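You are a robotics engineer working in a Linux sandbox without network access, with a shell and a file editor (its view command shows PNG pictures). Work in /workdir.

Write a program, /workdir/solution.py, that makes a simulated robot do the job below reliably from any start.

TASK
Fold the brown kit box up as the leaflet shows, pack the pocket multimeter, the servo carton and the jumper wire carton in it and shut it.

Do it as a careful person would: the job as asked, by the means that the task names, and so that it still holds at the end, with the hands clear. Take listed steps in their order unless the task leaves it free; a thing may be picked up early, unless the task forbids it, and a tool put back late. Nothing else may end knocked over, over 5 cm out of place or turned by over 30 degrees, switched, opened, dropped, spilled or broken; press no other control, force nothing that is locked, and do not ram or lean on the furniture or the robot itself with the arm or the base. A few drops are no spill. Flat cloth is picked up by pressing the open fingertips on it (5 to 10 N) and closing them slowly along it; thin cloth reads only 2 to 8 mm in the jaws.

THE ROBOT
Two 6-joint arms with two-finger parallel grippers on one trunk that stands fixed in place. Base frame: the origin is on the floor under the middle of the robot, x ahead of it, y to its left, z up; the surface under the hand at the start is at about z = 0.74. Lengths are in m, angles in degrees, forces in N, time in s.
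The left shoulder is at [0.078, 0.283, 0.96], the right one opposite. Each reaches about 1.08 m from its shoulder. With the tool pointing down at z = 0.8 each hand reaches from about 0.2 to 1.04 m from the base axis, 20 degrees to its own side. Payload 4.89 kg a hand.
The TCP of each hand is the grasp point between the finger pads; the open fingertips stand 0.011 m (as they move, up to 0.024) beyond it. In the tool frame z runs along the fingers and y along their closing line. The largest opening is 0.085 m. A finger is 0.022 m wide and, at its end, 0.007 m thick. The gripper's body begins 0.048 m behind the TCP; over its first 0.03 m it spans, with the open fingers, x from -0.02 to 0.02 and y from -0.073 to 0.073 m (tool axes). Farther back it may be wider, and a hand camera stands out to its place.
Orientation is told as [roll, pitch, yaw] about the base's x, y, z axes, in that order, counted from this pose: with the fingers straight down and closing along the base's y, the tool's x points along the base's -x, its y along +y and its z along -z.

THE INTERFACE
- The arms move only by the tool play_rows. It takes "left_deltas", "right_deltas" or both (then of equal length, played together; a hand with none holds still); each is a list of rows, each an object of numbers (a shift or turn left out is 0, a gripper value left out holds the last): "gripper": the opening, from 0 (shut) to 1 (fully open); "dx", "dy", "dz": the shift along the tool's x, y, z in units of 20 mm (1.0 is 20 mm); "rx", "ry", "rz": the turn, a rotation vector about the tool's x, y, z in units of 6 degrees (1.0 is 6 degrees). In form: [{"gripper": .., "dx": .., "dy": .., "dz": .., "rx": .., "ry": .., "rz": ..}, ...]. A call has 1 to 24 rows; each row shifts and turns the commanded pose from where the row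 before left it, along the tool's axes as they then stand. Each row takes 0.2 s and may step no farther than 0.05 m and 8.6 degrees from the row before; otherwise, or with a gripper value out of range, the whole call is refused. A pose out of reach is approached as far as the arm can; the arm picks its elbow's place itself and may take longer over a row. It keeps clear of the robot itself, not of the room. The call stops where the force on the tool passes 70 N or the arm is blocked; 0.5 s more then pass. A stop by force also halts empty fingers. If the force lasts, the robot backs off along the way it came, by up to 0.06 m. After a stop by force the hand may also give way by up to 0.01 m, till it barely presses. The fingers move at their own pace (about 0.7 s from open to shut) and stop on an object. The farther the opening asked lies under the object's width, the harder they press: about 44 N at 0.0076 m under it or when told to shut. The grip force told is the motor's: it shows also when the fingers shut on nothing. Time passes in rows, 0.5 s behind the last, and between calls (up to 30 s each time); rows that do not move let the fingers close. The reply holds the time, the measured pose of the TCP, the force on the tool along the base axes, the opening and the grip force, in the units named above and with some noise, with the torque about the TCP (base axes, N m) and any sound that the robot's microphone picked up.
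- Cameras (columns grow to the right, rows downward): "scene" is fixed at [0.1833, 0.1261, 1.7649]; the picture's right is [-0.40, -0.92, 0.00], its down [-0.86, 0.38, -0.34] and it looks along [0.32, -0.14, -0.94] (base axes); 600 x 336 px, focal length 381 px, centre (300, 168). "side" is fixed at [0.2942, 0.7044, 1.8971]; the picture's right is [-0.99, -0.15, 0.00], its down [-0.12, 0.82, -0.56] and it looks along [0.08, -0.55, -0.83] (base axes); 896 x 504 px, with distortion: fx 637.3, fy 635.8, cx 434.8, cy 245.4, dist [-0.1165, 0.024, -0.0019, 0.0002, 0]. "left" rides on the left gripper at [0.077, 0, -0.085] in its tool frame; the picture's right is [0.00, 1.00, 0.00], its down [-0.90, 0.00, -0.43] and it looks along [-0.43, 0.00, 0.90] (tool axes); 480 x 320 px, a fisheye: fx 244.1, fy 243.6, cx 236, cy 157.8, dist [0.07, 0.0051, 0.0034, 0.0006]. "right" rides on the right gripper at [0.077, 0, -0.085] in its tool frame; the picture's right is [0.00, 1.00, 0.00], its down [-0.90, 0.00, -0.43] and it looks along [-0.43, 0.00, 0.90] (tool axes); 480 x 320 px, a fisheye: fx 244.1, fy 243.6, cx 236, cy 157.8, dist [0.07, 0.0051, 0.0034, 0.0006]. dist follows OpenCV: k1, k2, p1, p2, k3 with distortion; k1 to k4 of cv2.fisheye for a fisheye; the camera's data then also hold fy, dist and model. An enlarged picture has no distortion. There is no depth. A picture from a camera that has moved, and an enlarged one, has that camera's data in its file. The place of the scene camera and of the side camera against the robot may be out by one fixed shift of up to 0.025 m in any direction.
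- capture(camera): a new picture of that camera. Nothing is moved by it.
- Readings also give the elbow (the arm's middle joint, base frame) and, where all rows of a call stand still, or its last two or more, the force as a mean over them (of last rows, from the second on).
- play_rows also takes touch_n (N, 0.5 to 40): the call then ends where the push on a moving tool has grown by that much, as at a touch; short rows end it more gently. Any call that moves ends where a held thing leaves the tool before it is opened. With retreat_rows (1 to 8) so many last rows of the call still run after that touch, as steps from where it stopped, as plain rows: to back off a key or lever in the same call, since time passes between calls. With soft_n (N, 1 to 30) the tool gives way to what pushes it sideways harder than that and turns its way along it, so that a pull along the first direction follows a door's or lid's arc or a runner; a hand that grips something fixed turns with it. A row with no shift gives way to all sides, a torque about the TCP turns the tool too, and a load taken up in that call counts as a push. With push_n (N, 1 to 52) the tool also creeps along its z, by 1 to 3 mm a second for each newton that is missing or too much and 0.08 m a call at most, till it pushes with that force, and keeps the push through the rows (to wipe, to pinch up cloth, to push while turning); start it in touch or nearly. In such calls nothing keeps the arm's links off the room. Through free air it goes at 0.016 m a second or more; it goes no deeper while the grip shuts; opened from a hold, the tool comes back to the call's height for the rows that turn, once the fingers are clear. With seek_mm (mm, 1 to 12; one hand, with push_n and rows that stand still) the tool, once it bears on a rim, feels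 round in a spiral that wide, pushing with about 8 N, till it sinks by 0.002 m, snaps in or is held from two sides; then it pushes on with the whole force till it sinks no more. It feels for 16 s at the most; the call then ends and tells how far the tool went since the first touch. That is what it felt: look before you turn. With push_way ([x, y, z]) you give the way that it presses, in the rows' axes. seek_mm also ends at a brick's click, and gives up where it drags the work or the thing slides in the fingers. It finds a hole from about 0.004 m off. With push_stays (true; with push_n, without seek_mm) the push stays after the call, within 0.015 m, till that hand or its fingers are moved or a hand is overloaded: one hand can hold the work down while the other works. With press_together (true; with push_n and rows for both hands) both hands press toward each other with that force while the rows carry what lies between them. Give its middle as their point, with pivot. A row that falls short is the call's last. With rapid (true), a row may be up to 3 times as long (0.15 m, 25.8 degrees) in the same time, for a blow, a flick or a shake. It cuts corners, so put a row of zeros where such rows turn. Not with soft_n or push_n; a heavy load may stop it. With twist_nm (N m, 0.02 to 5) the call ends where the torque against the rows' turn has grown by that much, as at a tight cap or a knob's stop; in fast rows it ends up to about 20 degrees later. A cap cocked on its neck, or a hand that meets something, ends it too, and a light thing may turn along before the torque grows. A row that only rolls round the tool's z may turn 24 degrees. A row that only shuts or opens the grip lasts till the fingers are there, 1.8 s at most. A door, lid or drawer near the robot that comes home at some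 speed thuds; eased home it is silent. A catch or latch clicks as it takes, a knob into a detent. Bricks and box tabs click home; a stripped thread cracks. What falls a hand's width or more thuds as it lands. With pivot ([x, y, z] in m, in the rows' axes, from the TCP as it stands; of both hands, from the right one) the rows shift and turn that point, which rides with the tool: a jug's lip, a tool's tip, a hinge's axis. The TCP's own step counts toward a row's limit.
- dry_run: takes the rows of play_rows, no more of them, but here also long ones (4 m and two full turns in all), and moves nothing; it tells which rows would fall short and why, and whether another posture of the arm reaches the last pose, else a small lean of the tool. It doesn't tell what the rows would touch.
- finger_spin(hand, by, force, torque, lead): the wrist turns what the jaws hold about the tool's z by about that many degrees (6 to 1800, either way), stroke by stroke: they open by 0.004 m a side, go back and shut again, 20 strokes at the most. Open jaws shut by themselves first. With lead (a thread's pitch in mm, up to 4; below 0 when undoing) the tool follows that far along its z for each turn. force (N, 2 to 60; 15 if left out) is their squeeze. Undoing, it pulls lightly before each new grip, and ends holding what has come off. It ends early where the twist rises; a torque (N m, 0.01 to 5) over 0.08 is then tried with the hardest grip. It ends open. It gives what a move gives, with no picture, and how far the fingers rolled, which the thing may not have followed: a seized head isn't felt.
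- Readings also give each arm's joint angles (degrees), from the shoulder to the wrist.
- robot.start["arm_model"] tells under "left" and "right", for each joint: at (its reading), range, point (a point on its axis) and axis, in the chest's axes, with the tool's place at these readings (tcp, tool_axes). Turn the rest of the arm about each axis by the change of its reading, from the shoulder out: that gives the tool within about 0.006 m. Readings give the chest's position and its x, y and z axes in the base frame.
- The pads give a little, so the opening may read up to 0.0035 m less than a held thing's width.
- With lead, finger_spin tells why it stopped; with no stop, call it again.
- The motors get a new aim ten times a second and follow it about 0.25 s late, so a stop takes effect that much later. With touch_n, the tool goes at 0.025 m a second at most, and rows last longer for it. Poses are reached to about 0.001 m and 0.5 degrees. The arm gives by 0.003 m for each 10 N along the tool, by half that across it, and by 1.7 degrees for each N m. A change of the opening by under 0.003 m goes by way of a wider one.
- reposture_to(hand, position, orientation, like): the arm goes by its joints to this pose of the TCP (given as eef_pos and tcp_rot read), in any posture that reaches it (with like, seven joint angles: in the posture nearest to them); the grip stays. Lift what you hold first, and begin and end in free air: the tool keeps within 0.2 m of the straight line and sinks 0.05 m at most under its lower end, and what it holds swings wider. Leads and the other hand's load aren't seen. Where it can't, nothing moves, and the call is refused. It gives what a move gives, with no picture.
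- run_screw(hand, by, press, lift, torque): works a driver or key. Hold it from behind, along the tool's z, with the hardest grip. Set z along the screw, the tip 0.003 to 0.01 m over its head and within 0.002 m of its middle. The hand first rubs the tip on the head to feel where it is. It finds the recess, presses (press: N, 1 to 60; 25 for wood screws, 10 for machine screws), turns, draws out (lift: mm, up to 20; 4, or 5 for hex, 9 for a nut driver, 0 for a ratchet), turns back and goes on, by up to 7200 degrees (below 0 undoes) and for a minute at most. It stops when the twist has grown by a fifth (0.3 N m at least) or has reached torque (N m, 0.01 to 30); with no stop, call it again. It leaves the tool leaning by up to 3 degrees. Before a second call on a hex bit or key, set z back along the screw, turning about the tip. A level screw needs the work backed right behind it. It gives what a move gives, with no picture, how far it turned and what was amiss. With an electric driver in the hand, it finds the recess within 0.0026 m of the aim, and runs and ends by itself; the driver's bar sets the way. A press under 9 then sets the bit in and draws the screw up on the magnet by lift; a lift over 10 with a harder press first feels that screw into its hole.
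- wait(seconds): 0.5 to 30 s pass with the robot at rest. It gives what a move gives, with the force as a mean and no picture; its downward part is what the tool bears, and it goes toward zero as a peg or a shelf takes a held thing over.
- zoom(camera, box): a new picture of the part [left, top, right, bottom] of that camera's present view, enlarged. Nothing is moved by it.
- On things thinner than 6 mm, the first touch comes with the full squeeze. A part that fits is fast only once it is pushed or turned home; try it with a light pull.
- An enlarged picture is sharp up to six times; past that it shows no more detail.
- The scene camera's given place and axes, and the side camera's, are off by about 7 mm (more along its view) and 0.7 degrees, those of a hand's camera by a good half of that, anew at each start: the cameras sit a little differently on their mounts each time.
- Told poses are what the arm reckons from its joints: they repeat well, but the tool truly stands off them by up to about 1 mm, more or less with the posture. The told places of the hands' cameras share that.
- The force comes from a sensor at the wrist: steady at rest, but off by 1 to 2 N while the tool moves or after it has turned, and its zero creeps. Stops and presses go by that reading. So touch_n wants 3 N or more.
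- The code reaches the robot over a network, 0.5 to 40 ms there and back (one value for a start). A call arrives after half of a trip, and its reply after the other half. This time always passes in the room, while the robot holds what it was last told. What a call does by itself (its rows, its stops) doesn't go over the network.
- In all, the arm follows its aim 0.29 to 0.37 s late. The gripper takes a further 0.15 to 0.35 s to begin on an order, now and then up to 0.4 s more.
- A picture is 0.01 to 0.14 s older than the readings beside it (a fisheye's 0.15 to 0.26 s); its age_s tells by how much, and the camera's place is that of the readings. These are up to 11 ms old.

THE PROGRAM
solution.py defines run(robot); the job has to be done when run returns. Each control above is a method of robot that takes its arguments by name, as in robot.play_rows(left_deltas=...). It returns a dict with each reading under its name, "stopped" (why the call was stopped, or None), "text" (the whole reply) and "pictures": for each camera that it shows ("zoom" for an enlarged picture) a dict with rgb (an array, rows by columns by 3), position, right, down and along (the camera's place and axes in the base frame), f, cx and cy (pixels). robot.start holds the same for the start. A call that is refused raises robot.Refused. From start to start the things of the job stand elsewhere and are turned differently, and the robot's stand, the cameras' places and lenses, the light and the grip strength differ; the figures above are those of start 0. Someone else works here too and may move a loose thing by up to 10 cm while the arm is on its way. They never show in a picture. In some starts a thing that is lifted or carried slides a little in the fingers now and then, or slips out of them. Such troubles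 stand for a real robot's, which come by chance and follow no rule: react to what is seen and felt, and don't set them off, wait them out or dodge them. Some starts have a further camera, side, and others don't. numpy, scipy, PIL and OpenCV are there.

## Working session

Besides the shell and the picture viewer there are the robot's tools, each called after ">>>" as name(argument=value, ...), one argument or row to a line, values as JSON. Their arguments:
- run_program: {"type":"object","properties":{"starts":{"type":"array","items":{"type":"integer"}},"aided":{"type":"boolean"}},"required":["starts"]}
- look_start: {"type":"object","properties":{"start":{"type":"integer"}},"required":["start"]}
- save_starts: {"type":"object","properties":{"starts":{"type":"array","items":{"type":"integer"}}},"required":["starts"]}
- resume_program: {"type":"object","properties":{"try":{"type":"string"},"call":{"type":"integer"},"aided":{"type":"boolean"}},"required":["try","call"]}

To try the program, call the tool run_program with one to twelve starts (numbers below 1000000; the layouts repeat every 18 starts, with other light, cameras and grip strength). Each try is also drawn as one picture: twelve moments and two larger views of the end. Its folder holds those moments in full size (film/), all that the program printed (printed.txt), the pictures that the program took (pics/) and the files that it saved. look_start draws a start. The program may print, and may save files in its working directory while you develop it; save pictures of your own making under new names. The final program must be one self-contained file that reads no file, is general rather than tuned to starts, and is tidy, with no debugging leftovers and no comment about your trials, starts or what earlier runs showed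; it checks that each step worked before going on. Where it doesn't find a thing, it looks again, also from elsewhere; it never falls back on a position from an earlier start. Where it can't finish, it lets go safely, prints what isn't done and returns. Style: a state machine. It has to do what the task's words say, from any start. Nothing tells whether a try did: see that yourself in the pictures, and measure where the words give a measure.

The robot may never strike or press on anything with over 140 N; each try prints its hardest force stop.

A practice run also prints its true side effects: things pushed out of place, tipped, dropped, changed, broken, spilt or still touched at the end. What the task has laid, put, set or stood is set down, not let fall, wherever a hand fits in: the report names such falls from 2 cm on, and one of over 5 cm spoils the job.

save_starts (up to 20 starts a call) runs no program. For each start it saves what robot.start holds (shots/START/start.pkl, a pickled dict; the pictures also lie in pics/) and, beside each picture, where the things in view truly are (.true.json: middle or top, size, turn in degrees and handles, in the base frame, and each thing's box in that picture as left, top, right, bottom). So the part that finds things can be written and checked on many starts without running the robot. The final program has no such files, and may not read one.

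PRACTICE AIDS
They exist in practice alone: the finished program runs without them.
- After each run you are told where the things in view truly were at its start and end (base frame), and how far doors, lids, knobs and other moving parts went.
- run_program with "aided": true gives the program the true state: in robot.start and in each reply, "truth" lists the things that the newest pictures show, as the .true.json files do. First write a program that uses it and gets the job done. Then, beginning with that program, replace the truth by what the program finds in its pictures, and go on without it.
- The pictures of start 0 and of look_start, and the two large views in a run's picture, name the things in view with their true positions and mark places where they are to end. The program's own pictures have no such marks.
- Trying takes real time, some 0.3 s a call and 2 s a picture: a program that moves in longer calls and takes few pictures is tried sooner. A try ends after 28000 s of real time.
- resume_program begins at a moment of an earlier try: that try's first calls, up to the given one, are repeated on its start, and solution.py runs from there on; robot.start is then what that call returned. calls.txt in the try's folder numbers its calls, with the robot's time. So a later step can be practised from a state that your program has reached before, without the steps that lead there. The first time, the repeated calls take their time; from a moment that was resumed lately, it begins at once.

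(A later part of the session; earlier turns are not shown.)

View /tmp/m.png

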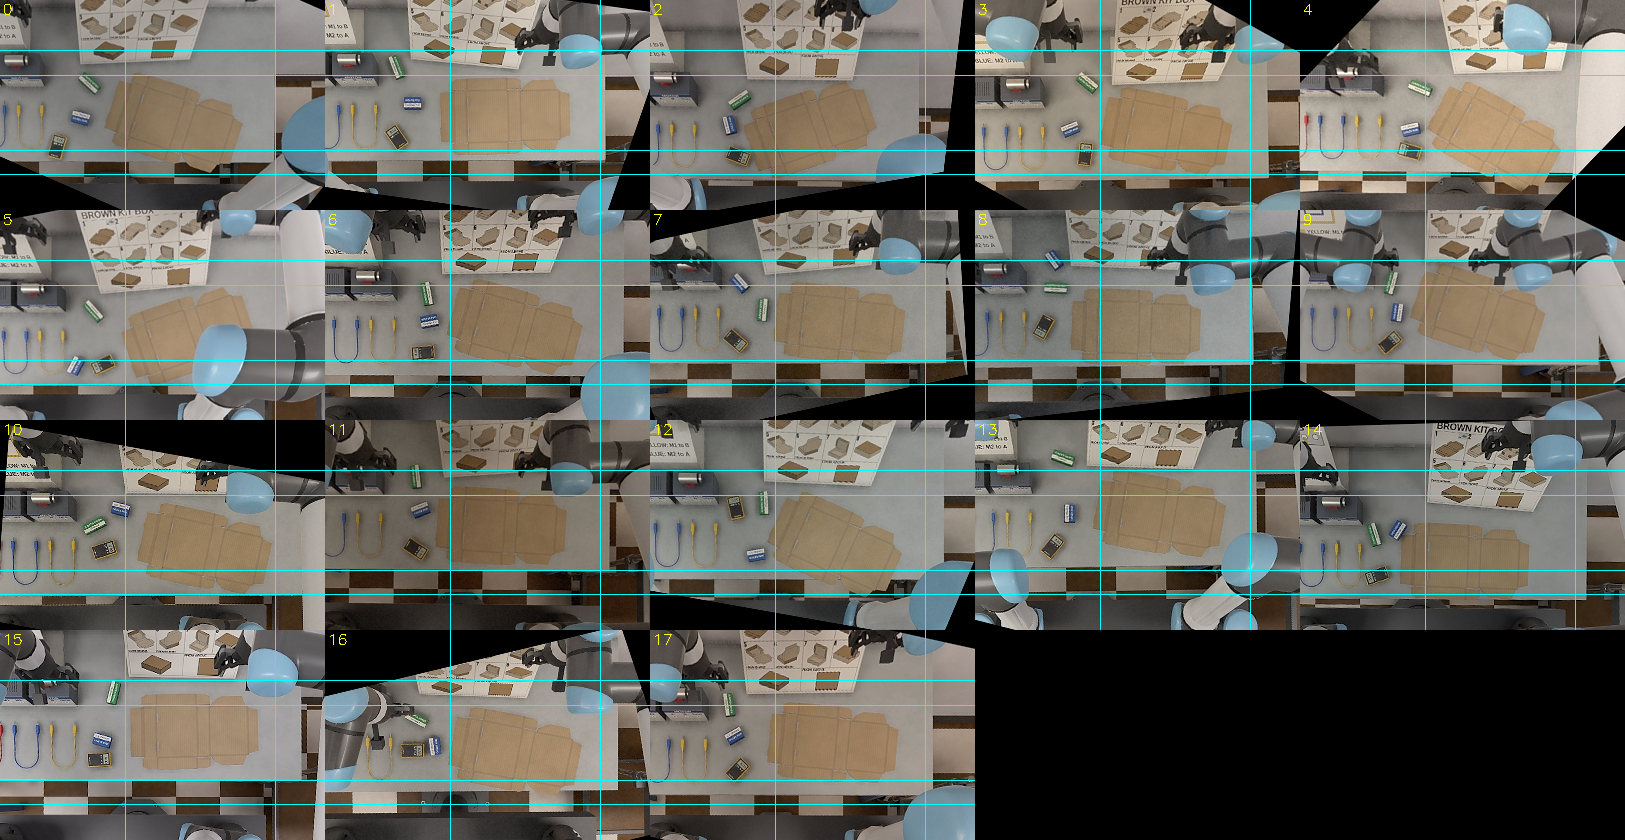

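```bash
cd /workdir; ls; ls dev runs; cat dev/lib1.py
```

```text
__pycache__
dev
pics
runs
shots
solution.py
start0
dev:
arm.py
cam.py
e1.py
e2.py
e3.py
e4.py
e5.py
lib0.py
lib1.py
mk.sh
mont.py

runs:
002_start0
003_start0
004_start0
005_start0
006_start0
007_start0
008_start0
009_start0
010_start0
011_start0
012_start0
import numpy as np, cv2, pickle, json, time
from scipy.spatial.transform import Rotation as Rot
np.set_printoptions(precision=4, suppress=True, linewidth=200)
R0 = np.diag([-1.0, 1.0, -1.0])
def rpy(r, p, y): return Rot.from_euler('xyz', [r, p, y], degrees=True).as_matrix() @ R0
def rot(axis, deg):
    a = np.asarray(axis, float); return Rot.from_rotvec(a / np.linalg.norm(a) * np.radians(deg)).as_matrix()
def rx(d): return rot([1, 0, 0], d)
def ry(d): return rot([0, 1, 0], d)
def rz(d): return rot([0, 0, 1], d)
def V(*a): return np.array(a, float)
def sind(a): return np.sin(np.radians(a))
def cosd(a): return np.cos(np.radians(a))
TIP = 0.0235
L, Rt = 'left', 'right'
class Bot:
    def __init__(s, robot):
        s.r = robot; s.last = robot.start; s.truth = {}; s.n = 0; s.note(robot.start)
        s.cmd = {h: s.pose(h) for h in (L, Rt)}
    def note(s, rep):
        if 'left_eef_pos' in rep: s.last = rep
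        for t in rep.get('truth', []) or []: s.truth[t['name']] = t
        return rep
    def pose(s, h): return np.array(s.last[h + '_eef_pos']), rpy(*s.last[h + '_tcp_rot'])
    def force(s, h): return np.array(s.last[h + '_wrist_force'])
    def call(s, name, **kw):
        s.save(); s.n += 1
        return s.note(getattr(s.r, name)(**kw))
    def rows(s, h, poses, grip=None):
        p, R = s.cmd[h]; out = []
        for i, (q, Q) in enumerate(poses):
            d = R.T @ (q - p) / 0.02; w = np.degrees(Rot.from_matrix(R.T @ Q).as_rotvec()) / 6
            row = {k: float(v) for k, v in zip(('dx', 'dy', 'dz', 'rx', 'ry', 'rz'), (*d, *w))}
            if grip is not None: row['gripper'] = float(grip)
            out.append(row); p, R = q, Q
        return out
    def line(s, a, b, step=0.04, ang=8.0, n=None):
        (p, R), (q, Q) = a, b
        w = Rot.from_matrix(R.T @ Q).as_rotvec()
        if n is None: n = max(1, int(np.ceil(max(np.linalg.norm(q - p) / step, np.degrees(np.linalg.norm(w)) / ang))))
        return [(p + (q - p) * k / n, R @ Rot.from_rotvec(w * k / n).as_matrix()) for k in range(1, n + 1)]
    def expand(s, h, way, step, ang):
        a = s.cmd[h]; P = []
        for w in way:
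            w = (np.array(w[0], float), a[1] if w[1] is None else w[1]); P += s.line(a, w, step, ang); a = w
        return P
    def play(s, P, grips={}, **kw):
        n = max(len(v) for v in P.values()); P = {h: v + [v[-1]] * (n - len(v)) for h, v in P.items()}
        for i in range(0, n, 24):
            rep = s.call('play_rows', **{h + '_deltas': s.rows(h, v[i:i + 24], grips.get(h)) for h, v in P.items()}, **kw)
            if rep['stopped'] or 'push_n' in kw or 'soft_n' in kw:
                if rep['stopped'] and 'touch_n' not in kw: print('STOP', list(P), rep['stopped'])
                for h in P: s.resync(h)
                if rep['stopped']: break
            else:
                for h in P: s.cmd[h] = P[h][min(i + 23, n - 1)]
            extra = [l for l in rep['text'].split('\n') if not l.startswith(('left_', 'right_', 'left joints', 'right joints', 'chest', 'time_s', 'stops so far'))]
            if extra: print('   NOTE', s.n, extra)
        return rep
    def resync(s, h):
        p, R = s.pose(h); F = s.force(h); F = R.T @ F
        s.cmd[h] = (p - R @ (F * V(0.00015, 0.00015, 0.0003)) * (np.linalg.norm(F) > 5), R)
    def path(s, h, way, grip=None, step=0.04, ang=8.0, **kw):
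        return s.play({h: s.expand(h, way, step, ang)}, {h: grip}, **kw)
    def both(s, lway, rway, lg=None, rg=None, step=0.04, ang=8.0, **kw):
        return s.play({L: s.expand(L, lway, step, ang), Rt: s.expand(Rt, rway, step, ang)}, {L: lg, Rt: rg}, **kw)
    def go(s, h, p, R=None, **kw): return s.path(h, [(p, R)], **kw)
    def by(s, h, d, **kw): return s.go(h, s.cmd[h][0] + V(*d), **kw)
    def setbox(s):
        b = s.truth['brown kit box']; s.c = V(*b['centre'][:2], 0.74); s.W = rz(b['yaw'] - 180)
    def w(s, u, v, z): return s.c + s.W @ V(u, v, z)
    def tip(s, u, v, z, R, off=(0, 0, 0)):
        "TCP pose that puts the tool point (off + tip) at box point; R in the box frame"
        Q = s.W @ R
        return s.w(u, v, z) - Q @ (V(0, 0, TIP) + V(*off)), Q
    def show(s, h, tag=''):
        p, R = s.pose(h); t = s.W.T @ (p + R[:, 2] * TIP - s.c)
        e = (p - s.cmd[h][0]) @ s.W
        print(f"[{s.n}] {tag} {h[0]} tip={np.round(t*1000,1)} e={np.round(e*1000,1)} F={np.round(s.force(h) @ s.W,1)} w={s.last[h+'_width']}", s.ang())
    def ang(s):
        d = {n[14:].replace('left ', 'L').replace('right ', 'R').replace(' ', ''): t['now'] for n, t in s.truth.items() if 'now' in t and abs(t['now']) > 0.6}
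        b = s.truth.get('brown kit box')
        if b: d['box'] = [*map(float, np.round((V(*b['centre']) - s.c) @ s.W * 1000)), round((b['yaw'] - 180 - np.degrees(np.arctan2(s.W[1, 0], s.W[0, 0])) + 180) % 360 - 180), b['tilt']]
        return ' '.join(f'{k}={v}' for k, v in d.items())
    def zoom(s, cam, P, half=0.1):
        p = s.r.start['pictures'][cam] if cam in s.r.start.get('pictures', {}) else CAMS[cam]
        d = P - np.array(p['position']); z = d @ p['along']
        u = p['cx'] + p['f'] * (d @ p['right']) / z; v = p['cy'] + p['f'] * (d @ p['down']) / z; r = p['f'] * half / z
        return s.call('zoom', camera=cam, box=[int(u - r * 1.7), int(v - r), int(u + r * 1.7), int(v + r)])
    def save(s):
        with open('states.pkl', 'ab') as f: pickle.dump((s.n, {k: v for k, v in s.__dict__.items() if k not in ('r', 'last')}), f)
    def load(s, run, n):
        import glob
        with open(glob.glob(f'/workdir/runs/{run}_*/states.pkl')[0], 'rb') as f:
            while True:
                k, d = pickle.load(f)
                if k == n: s.__dict__.update(d); s.note(s.r.start); return
```

```bash
cd /workdir; cat dev/e5.py; cat dev/arm.py; cat dev/cam.py; cat dev/mk.sh; cat dev/mont.py
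```

```text
def run(robot):
    b = Bot(robot); b.c = V(0.416, -0.117, 0.74); b.W = rz(-18); b.n = 45
    RH = rx(35) @ rpy(0, 0, 90); RP = rx(-12) @ rpy(0, 0, 0); oh = (0.011, 0, 0)
    b.cmd[Rt] = b.tip(-0.002, -0.011, -0.012, RH, oh)
    def side(s, tops, v, a0):
        off = (s * 0.011, 0, 0); nm = 'brown kit box ' + ('left' if s > 0 else 'right') + ' side'
        T = lambda x, z, R=RP: b.tip(s * (0.1015 + x), v, z, R, off)
        def arc(th):
            if th <= 90:
                r = 0.048 - np.interp(th, [0, 30, 60], [0.003, 0.003, 0.0015]); dz = 0.008
                return T(r * cosd(th) + 0.0015 * sind(th), 0.0015 + r * sind(th) - dz)
            r = 0.039
            return T(r * cosd(th) + 0.0015 * sind(th), 0.003 + r * sind(th) - 0.0015 * cosd(th))
        for top, hold in tops:
            a0 = b.truth[nm]['now']
            b.path(L, [T(0.055, 0.048 * sind(a0) - 0.007)] + [arc(t) for t in np.linspace(a0, top, 14)]); b.show(L, top)
            if hold: b.call('wait', seconds=hold); b.show(L, 'held')
            b.path(L, [arc(t) for t in np.linspace(top, 90, 7)] + [T(0.055, 0.035)]); b.show(L, 'released')
    b.call('capture', camera=Rt)
    side(1, [(130, 20)], 0, 64)
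    b.path(Rt, [b.tip(0, -0.011, 0.015, RH, oh), b.tip(0, -0.06, 0.012, RH, oh)])
    b.path(Rt, [b.tip(-0.002, -0.061, -0.009, RH, oh)], step=0.003); b.show(Rt)
    side(1, [(160, 0), (170, 0), (177, 0), (177, 15)], 0.03, 64)
    b.path(L, [b.tip(0.17, 0.06, 0.1, RP), b.tip(-0.17, 0.06, 0.1, RP)])
    side(-1, [(180, 0)], 0.03, 64)
    b.path(L, [b.tip(-0.17, 0.06, 0.1, RP)])
    b.call('wait', seconds=10); b.call('capture', camera=Rt); b.show(Rt, 'later'); b.save()
import pickle, numpy as np
from lib1 import *
ST = pickle.load(open('/workdir/shots/0/start.pkl', 'rb'))
AM = ST['arm_model']; CH = V(0, 0, 0.96); IDX = [0, 1, 3, 4, 5, 6]
def fk(h, q):
    m = AM[h]; R = np.eye(3); t = np.zeros(3); P = []; A = []
    for i, a in zip(IDX, q):
        p = R @ np.array(m['point'][i]) + t; ax = R @ np.array(m['axis'][i]); P.append(p + CH); A.append(ax)
        Q = rot(ax, a - m['at'][i]); R = Q @ R; t = Q @ (t - p) + p
    return R @ np.array(m['tcp']) + t + CH, R @ np.array(m['tool_axes']).T, np.array(P), np.array(A)
def home(h): return np.array(AM[h]['at'])[IDX]
def ik(h, p, R, q=None):
    q = home(h) if q is None else np.array(q)
    for it in range(100):
        x, X, P, A = fk(h, q)
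        e = np.r_[p - x, Rot.from_matrix(R @ X.T).as_rotvec()]
        if np.abs(e).max() < 2e-4: return q
        J = np.vstack([np.cross(A, x - P).T, A.T])
        d = np.degrees(J.T @ np.linalg.solve(J @ J.T + 1e-4 * np.eye(6), e)); q = q + d * min(1, 15 / np.abs(d).max())
    return None
def limits(h, q):
    r = np.array(AM[h]['range'])[IDX]; return np.minimum(q - r[:, 0], r[:, 1] - q)
def unit(v): return v / np.linalg.norm(v)
def caps(h, q, w=0.0):
    x, X, P, A = fk(h, q); sh, el, w1, w2, fl = P[1], P[2], P[3], P[4], P[5]
    w3 = x - X[:, 2] * 0.242; a1 = unit(w2 - w1); a2 = unit(w3 - w2); T = lambda *v: x + X @ V(*v)
    k = 0.05 + w * 0.15
    return dict(upper=(sh, el + a1 * 0.131, 0.05), elbow=(el + a1 * 0.02, el + a1 * 0.14, 0.055), fore=(el, w1, 0.038), w1=(w1 - a1 * 0.02, w1 + a1 * 0.12, 0.04),
                w2=(w2 - a2 * 0.01, w2 + a2 * 0.11, 0.04), w3=(T(0, 0, -0.262), T(0, 0, -0.125), 0.04), cam=(T(0.081, -0.01, -0.098), T(0.081, 0.01, -0.098), 0.018),
                box=(T(-0.04, 0, -0.108), T(-0.04, 0, -0.092), 0.022), kn=(T(0, -k, -0.065), T(0, k, -0.065), 0.018),
                fa=(T(0, w / 2 + 0.003, 0.012 - w * 0.15), T(0, w / 2 + 0.012, -0.03), 0.012), fb=(T(0, -w / 2 - 0.003, 0.012 - w * 0.15), T(0, -w / 2 - 0.012, -0.03), 0.012))
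def segd(a, b, c, d):
    s = np.linspace(0, 1, 15)[:, None]; P = a + s * (b - a); v = d - c
    t = np.clip((P - c) @ v / (v @ v), 0, 1)[:, None]; return np.linalg.norm(P - c - t * v, axis=1).min()
def clear(ql, qr, wl=0, wr=0):
    A, B = caps(L, ql, wl), caps(Rt, qr, wr)
    return min((round(segd(*A[i][:2], *B[j][:2]) - A[i][2] - B[j][2], 3), i, j) for i in A for j in B)
def layouts():
    import json, glob
    out = []
    for s in range(18):
        th = {}
        for f in glob.glob(f'/workdir/shots/{s}/pics/*.true.json'):
            for t in json.load(open(f))['things']: th[t['name']] = t
        out.append(th)
    return out
if __name__ == '__main__':
    class B(Bot):
        def __init__(s): s.c = V(0.416, -0.117, 0.74); s.W = rz(-18)
    b = B()
    ql = ik(L, *b.tip(0.051, 0, -0.0103, rpy(0, 0, -179.9))); qr = ik(Rt, *b.tip(-0.1354, 0, 0.042, rpy(0, 0, 0)))
    print(ql, qr, clear(ql, qr, 0.085))
    ql = ik(L, *b.tip(0.0, 0.03, 0.0064, rx(-20) @ rpy(0, 0, -90))); qr = ik(Rt, *b.tip(-0.0803, -0.03, 0.0215, rpy(0, 0, 0)))
    print(ql, qr, clear(ql, qr, 0.0))
import numpy as np, cv2, json
from PIL import Image
def load(f):
    p=json.load(open(f.replace('.png','.json'))); p['rgb']=np.array(Image.open(f).convert('RGB')); return p
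def project(p, P):
    P=np.asarray(P,float); d=P-np.array(p['position'])
    x=d@np.array(p['right']); y=d@np.array(p['down']); z=d@np.array(p['along'])
    m=p.get('model'); f=p['f']; fy=p.get('fy',f)
    if m=='fisheye':
        r=np.hypot(x,y)+1e-12; t=np.arctan2(r,z); k=p['dist']; t2=t*t
        s=t*(1+t2*(k[0]+t2*(k[1]+t2*(k[2]+t2*k[3]))))/r; u,v=x*s,y*s
    else:
        u,v=x/z,y/z
        if m:
            k1,k2,p1,p2,k3=p['dist']; r2=u*u+v*v; s=1+r2*(k1+r2*(k2+r2*k3))
            u,v=u*s+2*p1*u*v+p2*(r2+2*u*u), v*s+p1*(r2+2*v*v)+2*p2*u*v
    return np.stack([p['cx']+f*u,p['cy']+fy*v],-1)
def ortho(p, o, ex, ey, nx, ny):
    X,Y=np.meshgrid(np.arange(nx),np.arange(ny))
    P=o+X[...,None]*ex+Y[...,None]*ey
    uv=project(p,P).astype(np.float32)-0.5
    return cv2.remap(p['rgb'],uv[...,0],uv[...,1],cv2.INTER_CUBIC)
#!/bin/bash
cd /workdir/dev; cat "$@" > ../solution.py; python3 -m py_compile ../solution.py
import sys
from PIL import Image, ImageDraw
def mont(files, cols, out='/tmp/m.png', scale=1.0):
    ims=[Image.open(f).convert('RGB') for f in files]
    w=max(i.size[0] for i in ims); h=max(i.size[1] for i in ims)
    w=int(w*scale); h=int(h*scale)
    rows=(len(ims)+cols-1)//cols
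    W=Image.new('RGB',(w*cols,h*rows))
    for k,(i,f) in enumerate(zip(ims,files)):
        s=min(w/i.size[0],h/i.size[1]); i=i.resize((int(i.size[0]*s),int(i.size[1]*s)),Image.LANCZOS)
        ImageDraw.Draw(i).text((3,3),f.split('/')[-1],fill=(255,255,0))
        W.paste(i,((k%cols)*w,(k//cols)*h))
    W.save(out)
if __name__=='__main__':
    mont(sys.argv[3:], int(sys.argv[1]), scale=float(sys.argv[2]))
```

View /workdir/start0/pics/000_side.png

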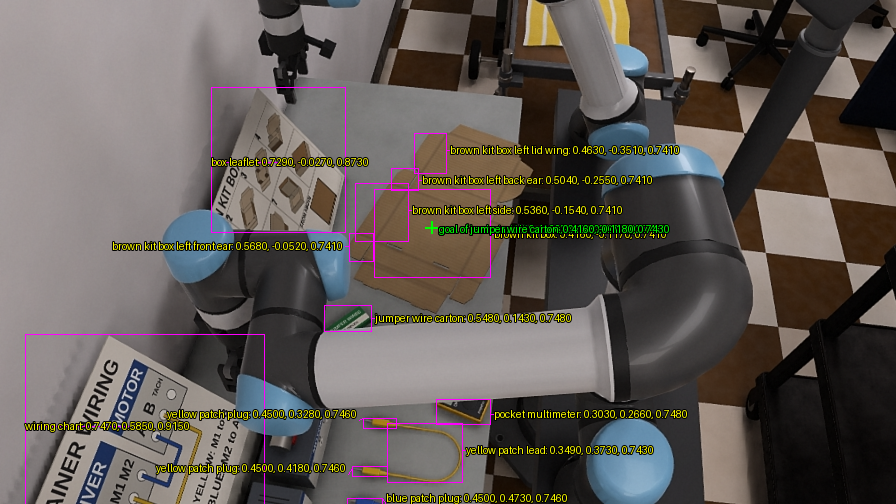

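```bash
cd /workdir; ls pics runs/002_start0 runs/002_start0/pics runs/003_start0/pics runs/004_start0/pics; cat dev/e4.py; cat shots/0/pics/000_scene.true.json | head -c 5000
```

```text
pics:

runs/002_start0:
calls.txt
film
film.png
pics
printed.txt
solution.py

runs/002_start0/pics:
000_left.json
000_left.png
000_right.json
000_right.png
000_scene.json
000_scene.png
000_side.json
000_side.png
001_zoom.json
001_zoom.png
002_zoom.json
002_zoom.png
003_zoom.json
003_zoom.png
004_zoom.json
004_zoom.png
005_zoom.json
005_zoom.png
006_zoom.json
006_zoom.png
007_zoom.json
007_zoom.png

runs/003_start0/pics:
000_left.json
000_left.png
000_right.json
000_right.png
000_scene.json
000_scene.png
000_side.json
000_side.png
003_right.json
003_right.png
006_right.json
006_right.png
008_right.json
008_right.png
010_right.json
010_right.png
013_right.json
013_right.png
028_zoom.json
028_zoom.png

runs/004_start0/pics:
000_left.json
000_left.png
000_right.json
000_right.png
000_scene.json
000_scene.png
000_side.json
000_side.png
007_zoom.json
007_zoom.png
011_zoom.json
011_zoom.png
014_zoom.json
014_zoom.png
018_zoom.json
018_zoom.png
def run(robot):
    b = Bot(robot); b.setbox()
    b.go(Rt, [0.5, -0.3, 1.05])
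    RH = rx(35) @ rpy(0, 0, 90); RP = rpy(0, 0, 0); oh = (0.011, 0, 0)
    b.both([b.tip(-0.16, 0.0, 0.15, RP)], [b.tip(0, -0.01, 0.15, RH, oh)], 0, 0)
    def side(s, tops, hold=0):
        off = (s * 0.011, 0, 0); nm = 'brown kit box ' + ('left' if s > 0 else 'right') + ' side'
        T = lambda x, z, R=RP: b.tip(s * (0.1015 + x), 0, z, R, off)
        b.path(L, [T(0.054, 0.09), T(0.054, 0.008)])
        b.path(L, [T(0.054, 0.0003), T(0.042, 0.0003)], step=0.003); b.call('capture', camera=Rt); b.show(L)
        for th in (8, 16, 24):
            b.path(L, [T(0.042 * cosd(t), 0.042 * sind(t) + 0.0003) for t in (th - 4, th)]); b.show(L, th)
        b.path(L, [T(0.052, 0.02), T(0.054, 0.002)], step=0.01); b.show(L, 'off')
        a0 = b.truth[nm]['now']
        def arc(th):
            R = rx(-np.interp(th, [50, 90], [0, 12])) @ RP
            if th <= 90:
                r = 0.048 - np.interp(th, [0, 30, 60], [0.004, 0.004, 0.0015]); dz = np.interp(th, [0, 60, 90], [0.007, 0.007, 0.008])
                return T(r * cosd(th) + 0.0015 * sind(th), 0.0015 + r * sind(th) - dz, R)
            r = 0.039
            return T(r * cosd(th) + 0.0015 * sind(th), 0.0015 + r * sind(th) - 0.0015 * cosd(th), R)
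        b.path(L, [arc(10)], step=0.004); b.show(L, 'in')
        for th in (30, 50, 70):
            b.path(L, [arc(t) for t in (th - 15, th - 10, th - 5, th)]); b.show(L, th)
        for top, hold in tops:
            b.path(L, [arc(t) for t in range(70, top + 1, 10)]); b.show(L, top)
            if hold: b.call('wait', seconds=hold); b.show(L, 'held')
            b.path(L, [arc(t) for t in range(top, 89, -10)] + [T(0.045, 0.035)]); b.show(L, 'released')
        b.path(L, [b.tip(s * 0.145, 0, 0.1, RP, off)])
    b.path(Rt, [b.tip(0, -0.01, 0.01, RH, oh)])
    b.path(Rt, [b.tip(-0.002, -0.011, -0.012, RH, oh)], step=0.003); b.show(Rt)
    side(-1, [(90, 0), (90, 10), (110, 0), (120, 0), (120, 0), (130, 0), (150, 0)])
    b.path(L, [b.tip(-0.145, 0.08, 0.1, rx(-12) @ RP), b.tip(0.145, 0.08, 0.1, rx(-12) @ RP)])
    side(1, [(130, 0)])
    b.call('wait', seconds=10); b.call('capture', camera=Rt); b.show(Rt, 'later')
{"time_s": 0.0, "things": [{"name": "brown kit box", "centre": [0.416, -0.117, 0.741], "size": [0.203, 0.163, 0.003], "yaw": 162.0, "tilt": 0, "foot_top_z": [0.74, 0.743], "box": [312, 147, 383, 225]}, {"name": "pocket multimeter", "centre": [0.303, 0.266, 0.748], "size": [0.054, 0.09, 0.017], "yaw": -105.0, "tilt": 0, "foot_top_z": [0.74, 0.757], "box": [216, 263, 240, 303]}, {"name": "brown kit box inside", "top": [0.416, -0.118, 0.743], "size": [0.176, 0.126], "yaw": 162.0}, {"name": "servo carton", "centre": [0.414, 0.177, 0.75], "size": [0.066, 0.044, 0.021], "yaw": 75.0, "tilt": 0, "foot_top_z": [0.74, 0.761], "box": [231, 217, 259, 238]}, {"name": "jumper wire carton", "centre": [0.548, 0.143, 0.748], "size": [0.086, 0.038, 0.017], "yaw": -132.0, "tilt": 0, "foot_top_z": [0.74, 0.757], "box": [222, 166, 257, 190]}, {"name": "box leaflet", "centre": [0.729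, -0.027, 0.873], "size": [0.42, 0.193, 0.265], "yaw": -87.0, "tilt": 0, "foot_top_z": [0.74, 1.005], "box": [170, 0, 351, 159]}, {"name": "brown kit box left back ear", "centre": [0.504, -0.255, 0.741], "handles": [[0.489, -0.271, 0.741]], "moves": "turns", "axis": [-0.95, 0.3, 0.0], "pivot": [0.513, -0.229, 0.741], "now": 0.0, "shut_open": [90.0, 0.0], "box": [366, 132, 388, 147]}, {"name": "wiring chart", "centre": [0.747, 0.585, 0.915], "size": [0.42, 0.183, 0.35], "yaw": -90.0, "tilt": 0, "foot_top_z": [0.74, 1.09], "box": [0, 57, 147, 230]}, {"name": "brown kit box left side", "centre": [0.536, -0.154, 0.741], "moves": "turns", "axis": [-0.3, -0.95, 0.0], "pivot": [0.513, -0.147, 0.741], "now": 0.0, "shut_open": [90.0, 0.0], "box": [312, 132, 369, 153]}, {"name": "yellow patch plug", "centre": [0.45, 0.328, 0.746], "size": [0.012, 0.012, 0.061], "yaw": -90.0, "tilt": 90, "foot_top_z": [0.74, 0.752], "box": [183, 227, 191, 249]}, {"name": "yellow patch plug", "centre": [0.45, 0.418, 0.746], "size": [0.012, 0.012, 0.061], "yaw": -90.0, "tilt": 90, "foot_top_z": [0.74, 0.752], "box": [149, 241, 158, 264]}, {"name": "blue patch plug", "centre": [0.45, 0.473, 0.746], "size": [0.012, 0.012, 0.061], "yaw": -90.0, "tilt": 90, "foot_top_z": [0.74, 0.752], "box": [128, 250, 137, 273]}, {"name": "brown kit box left lid wing", "centre": [0.463, -0.351, 0.741], "handles": [[0.473, -0.366, 0.741]], "moves": "turns", "axis": [-0.3, -0.95, 0.0], "pivot": [0.446, -0.343, 0.741], "now": 0.0, "shut_open": [90.0, 0.0], "box": [389, 130, 438, 147]}, {"name": "brown kit box left front ear", "centre": [0.568, -0.052, 0.741], "handles": [[0.566, -0.027, 0.741]], "moves": "turns", "axis": [0.95, -0.3, 0.0], "pivot": [0.56, -0.08, 0.741], "now": -0.0, "shut_open": [90.0, 0.0], "box": [291,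 138, 313, 154]}, {"name": "yellow patch lead", "centre": [0.349, 0.373, 0.743], "corners": [[0.307, 0.342, 0.742], [0.419, 0.328, 0.746], [0.419, 0.418, 0.746], [0.307, 0.404, 0.742]], "top_z": 0.746, "box": [156, 249, 202, 306]}, {"name": "blue patch plug", "centre": [0.45, 0.563, 0.746], "size": [0.012, 0.012, 0.061], "yaw": -90.0, "tilt": 90, "foot_top_z": [0.74, 0.752], "box": [93, 264, 102, 287]}]}
```

```bash
cd /workdir; python3 dev/mont.py 2 0.9 runs/004_start0/pics/007_zoom.png runs/004_start0/pics/011_zoom.png runs/004_start0/pics/014_zoom.png runs/004_start0/pics/018_zoom.png; python3 -c "
from PIL import Image; print(Image.open('/tmp/m.png').size)"
```

```text
(864, 864)
```

View /tmp/m.png

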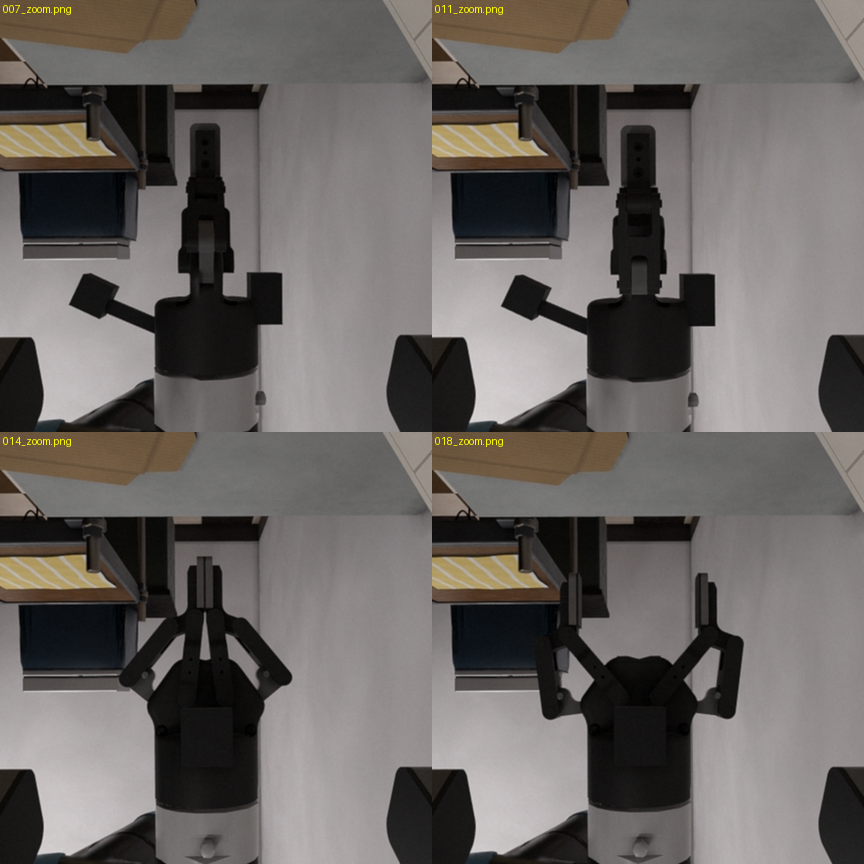

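```bash
cd /workdir; python3 dev/mont.py 3 0.8 runs/002_start0/pics/00[1-6]_zoom.png; python3 -c "
from PIL import Image; print(Image.open('/tmp/m.png').size)"; python3 dev/mont.py 3 1.0 runs/003_start0/pics/0{03,06,08,10,13}_right.png runs/003_start0/pics/028_zoom.png; cp /tmp/m.png /tmp/m2.png;  python3 dev/mont.py 3 0.8 runs/002_start0/pics/00[1-6]_zoom.png
```

```text
(1440, 536)
```

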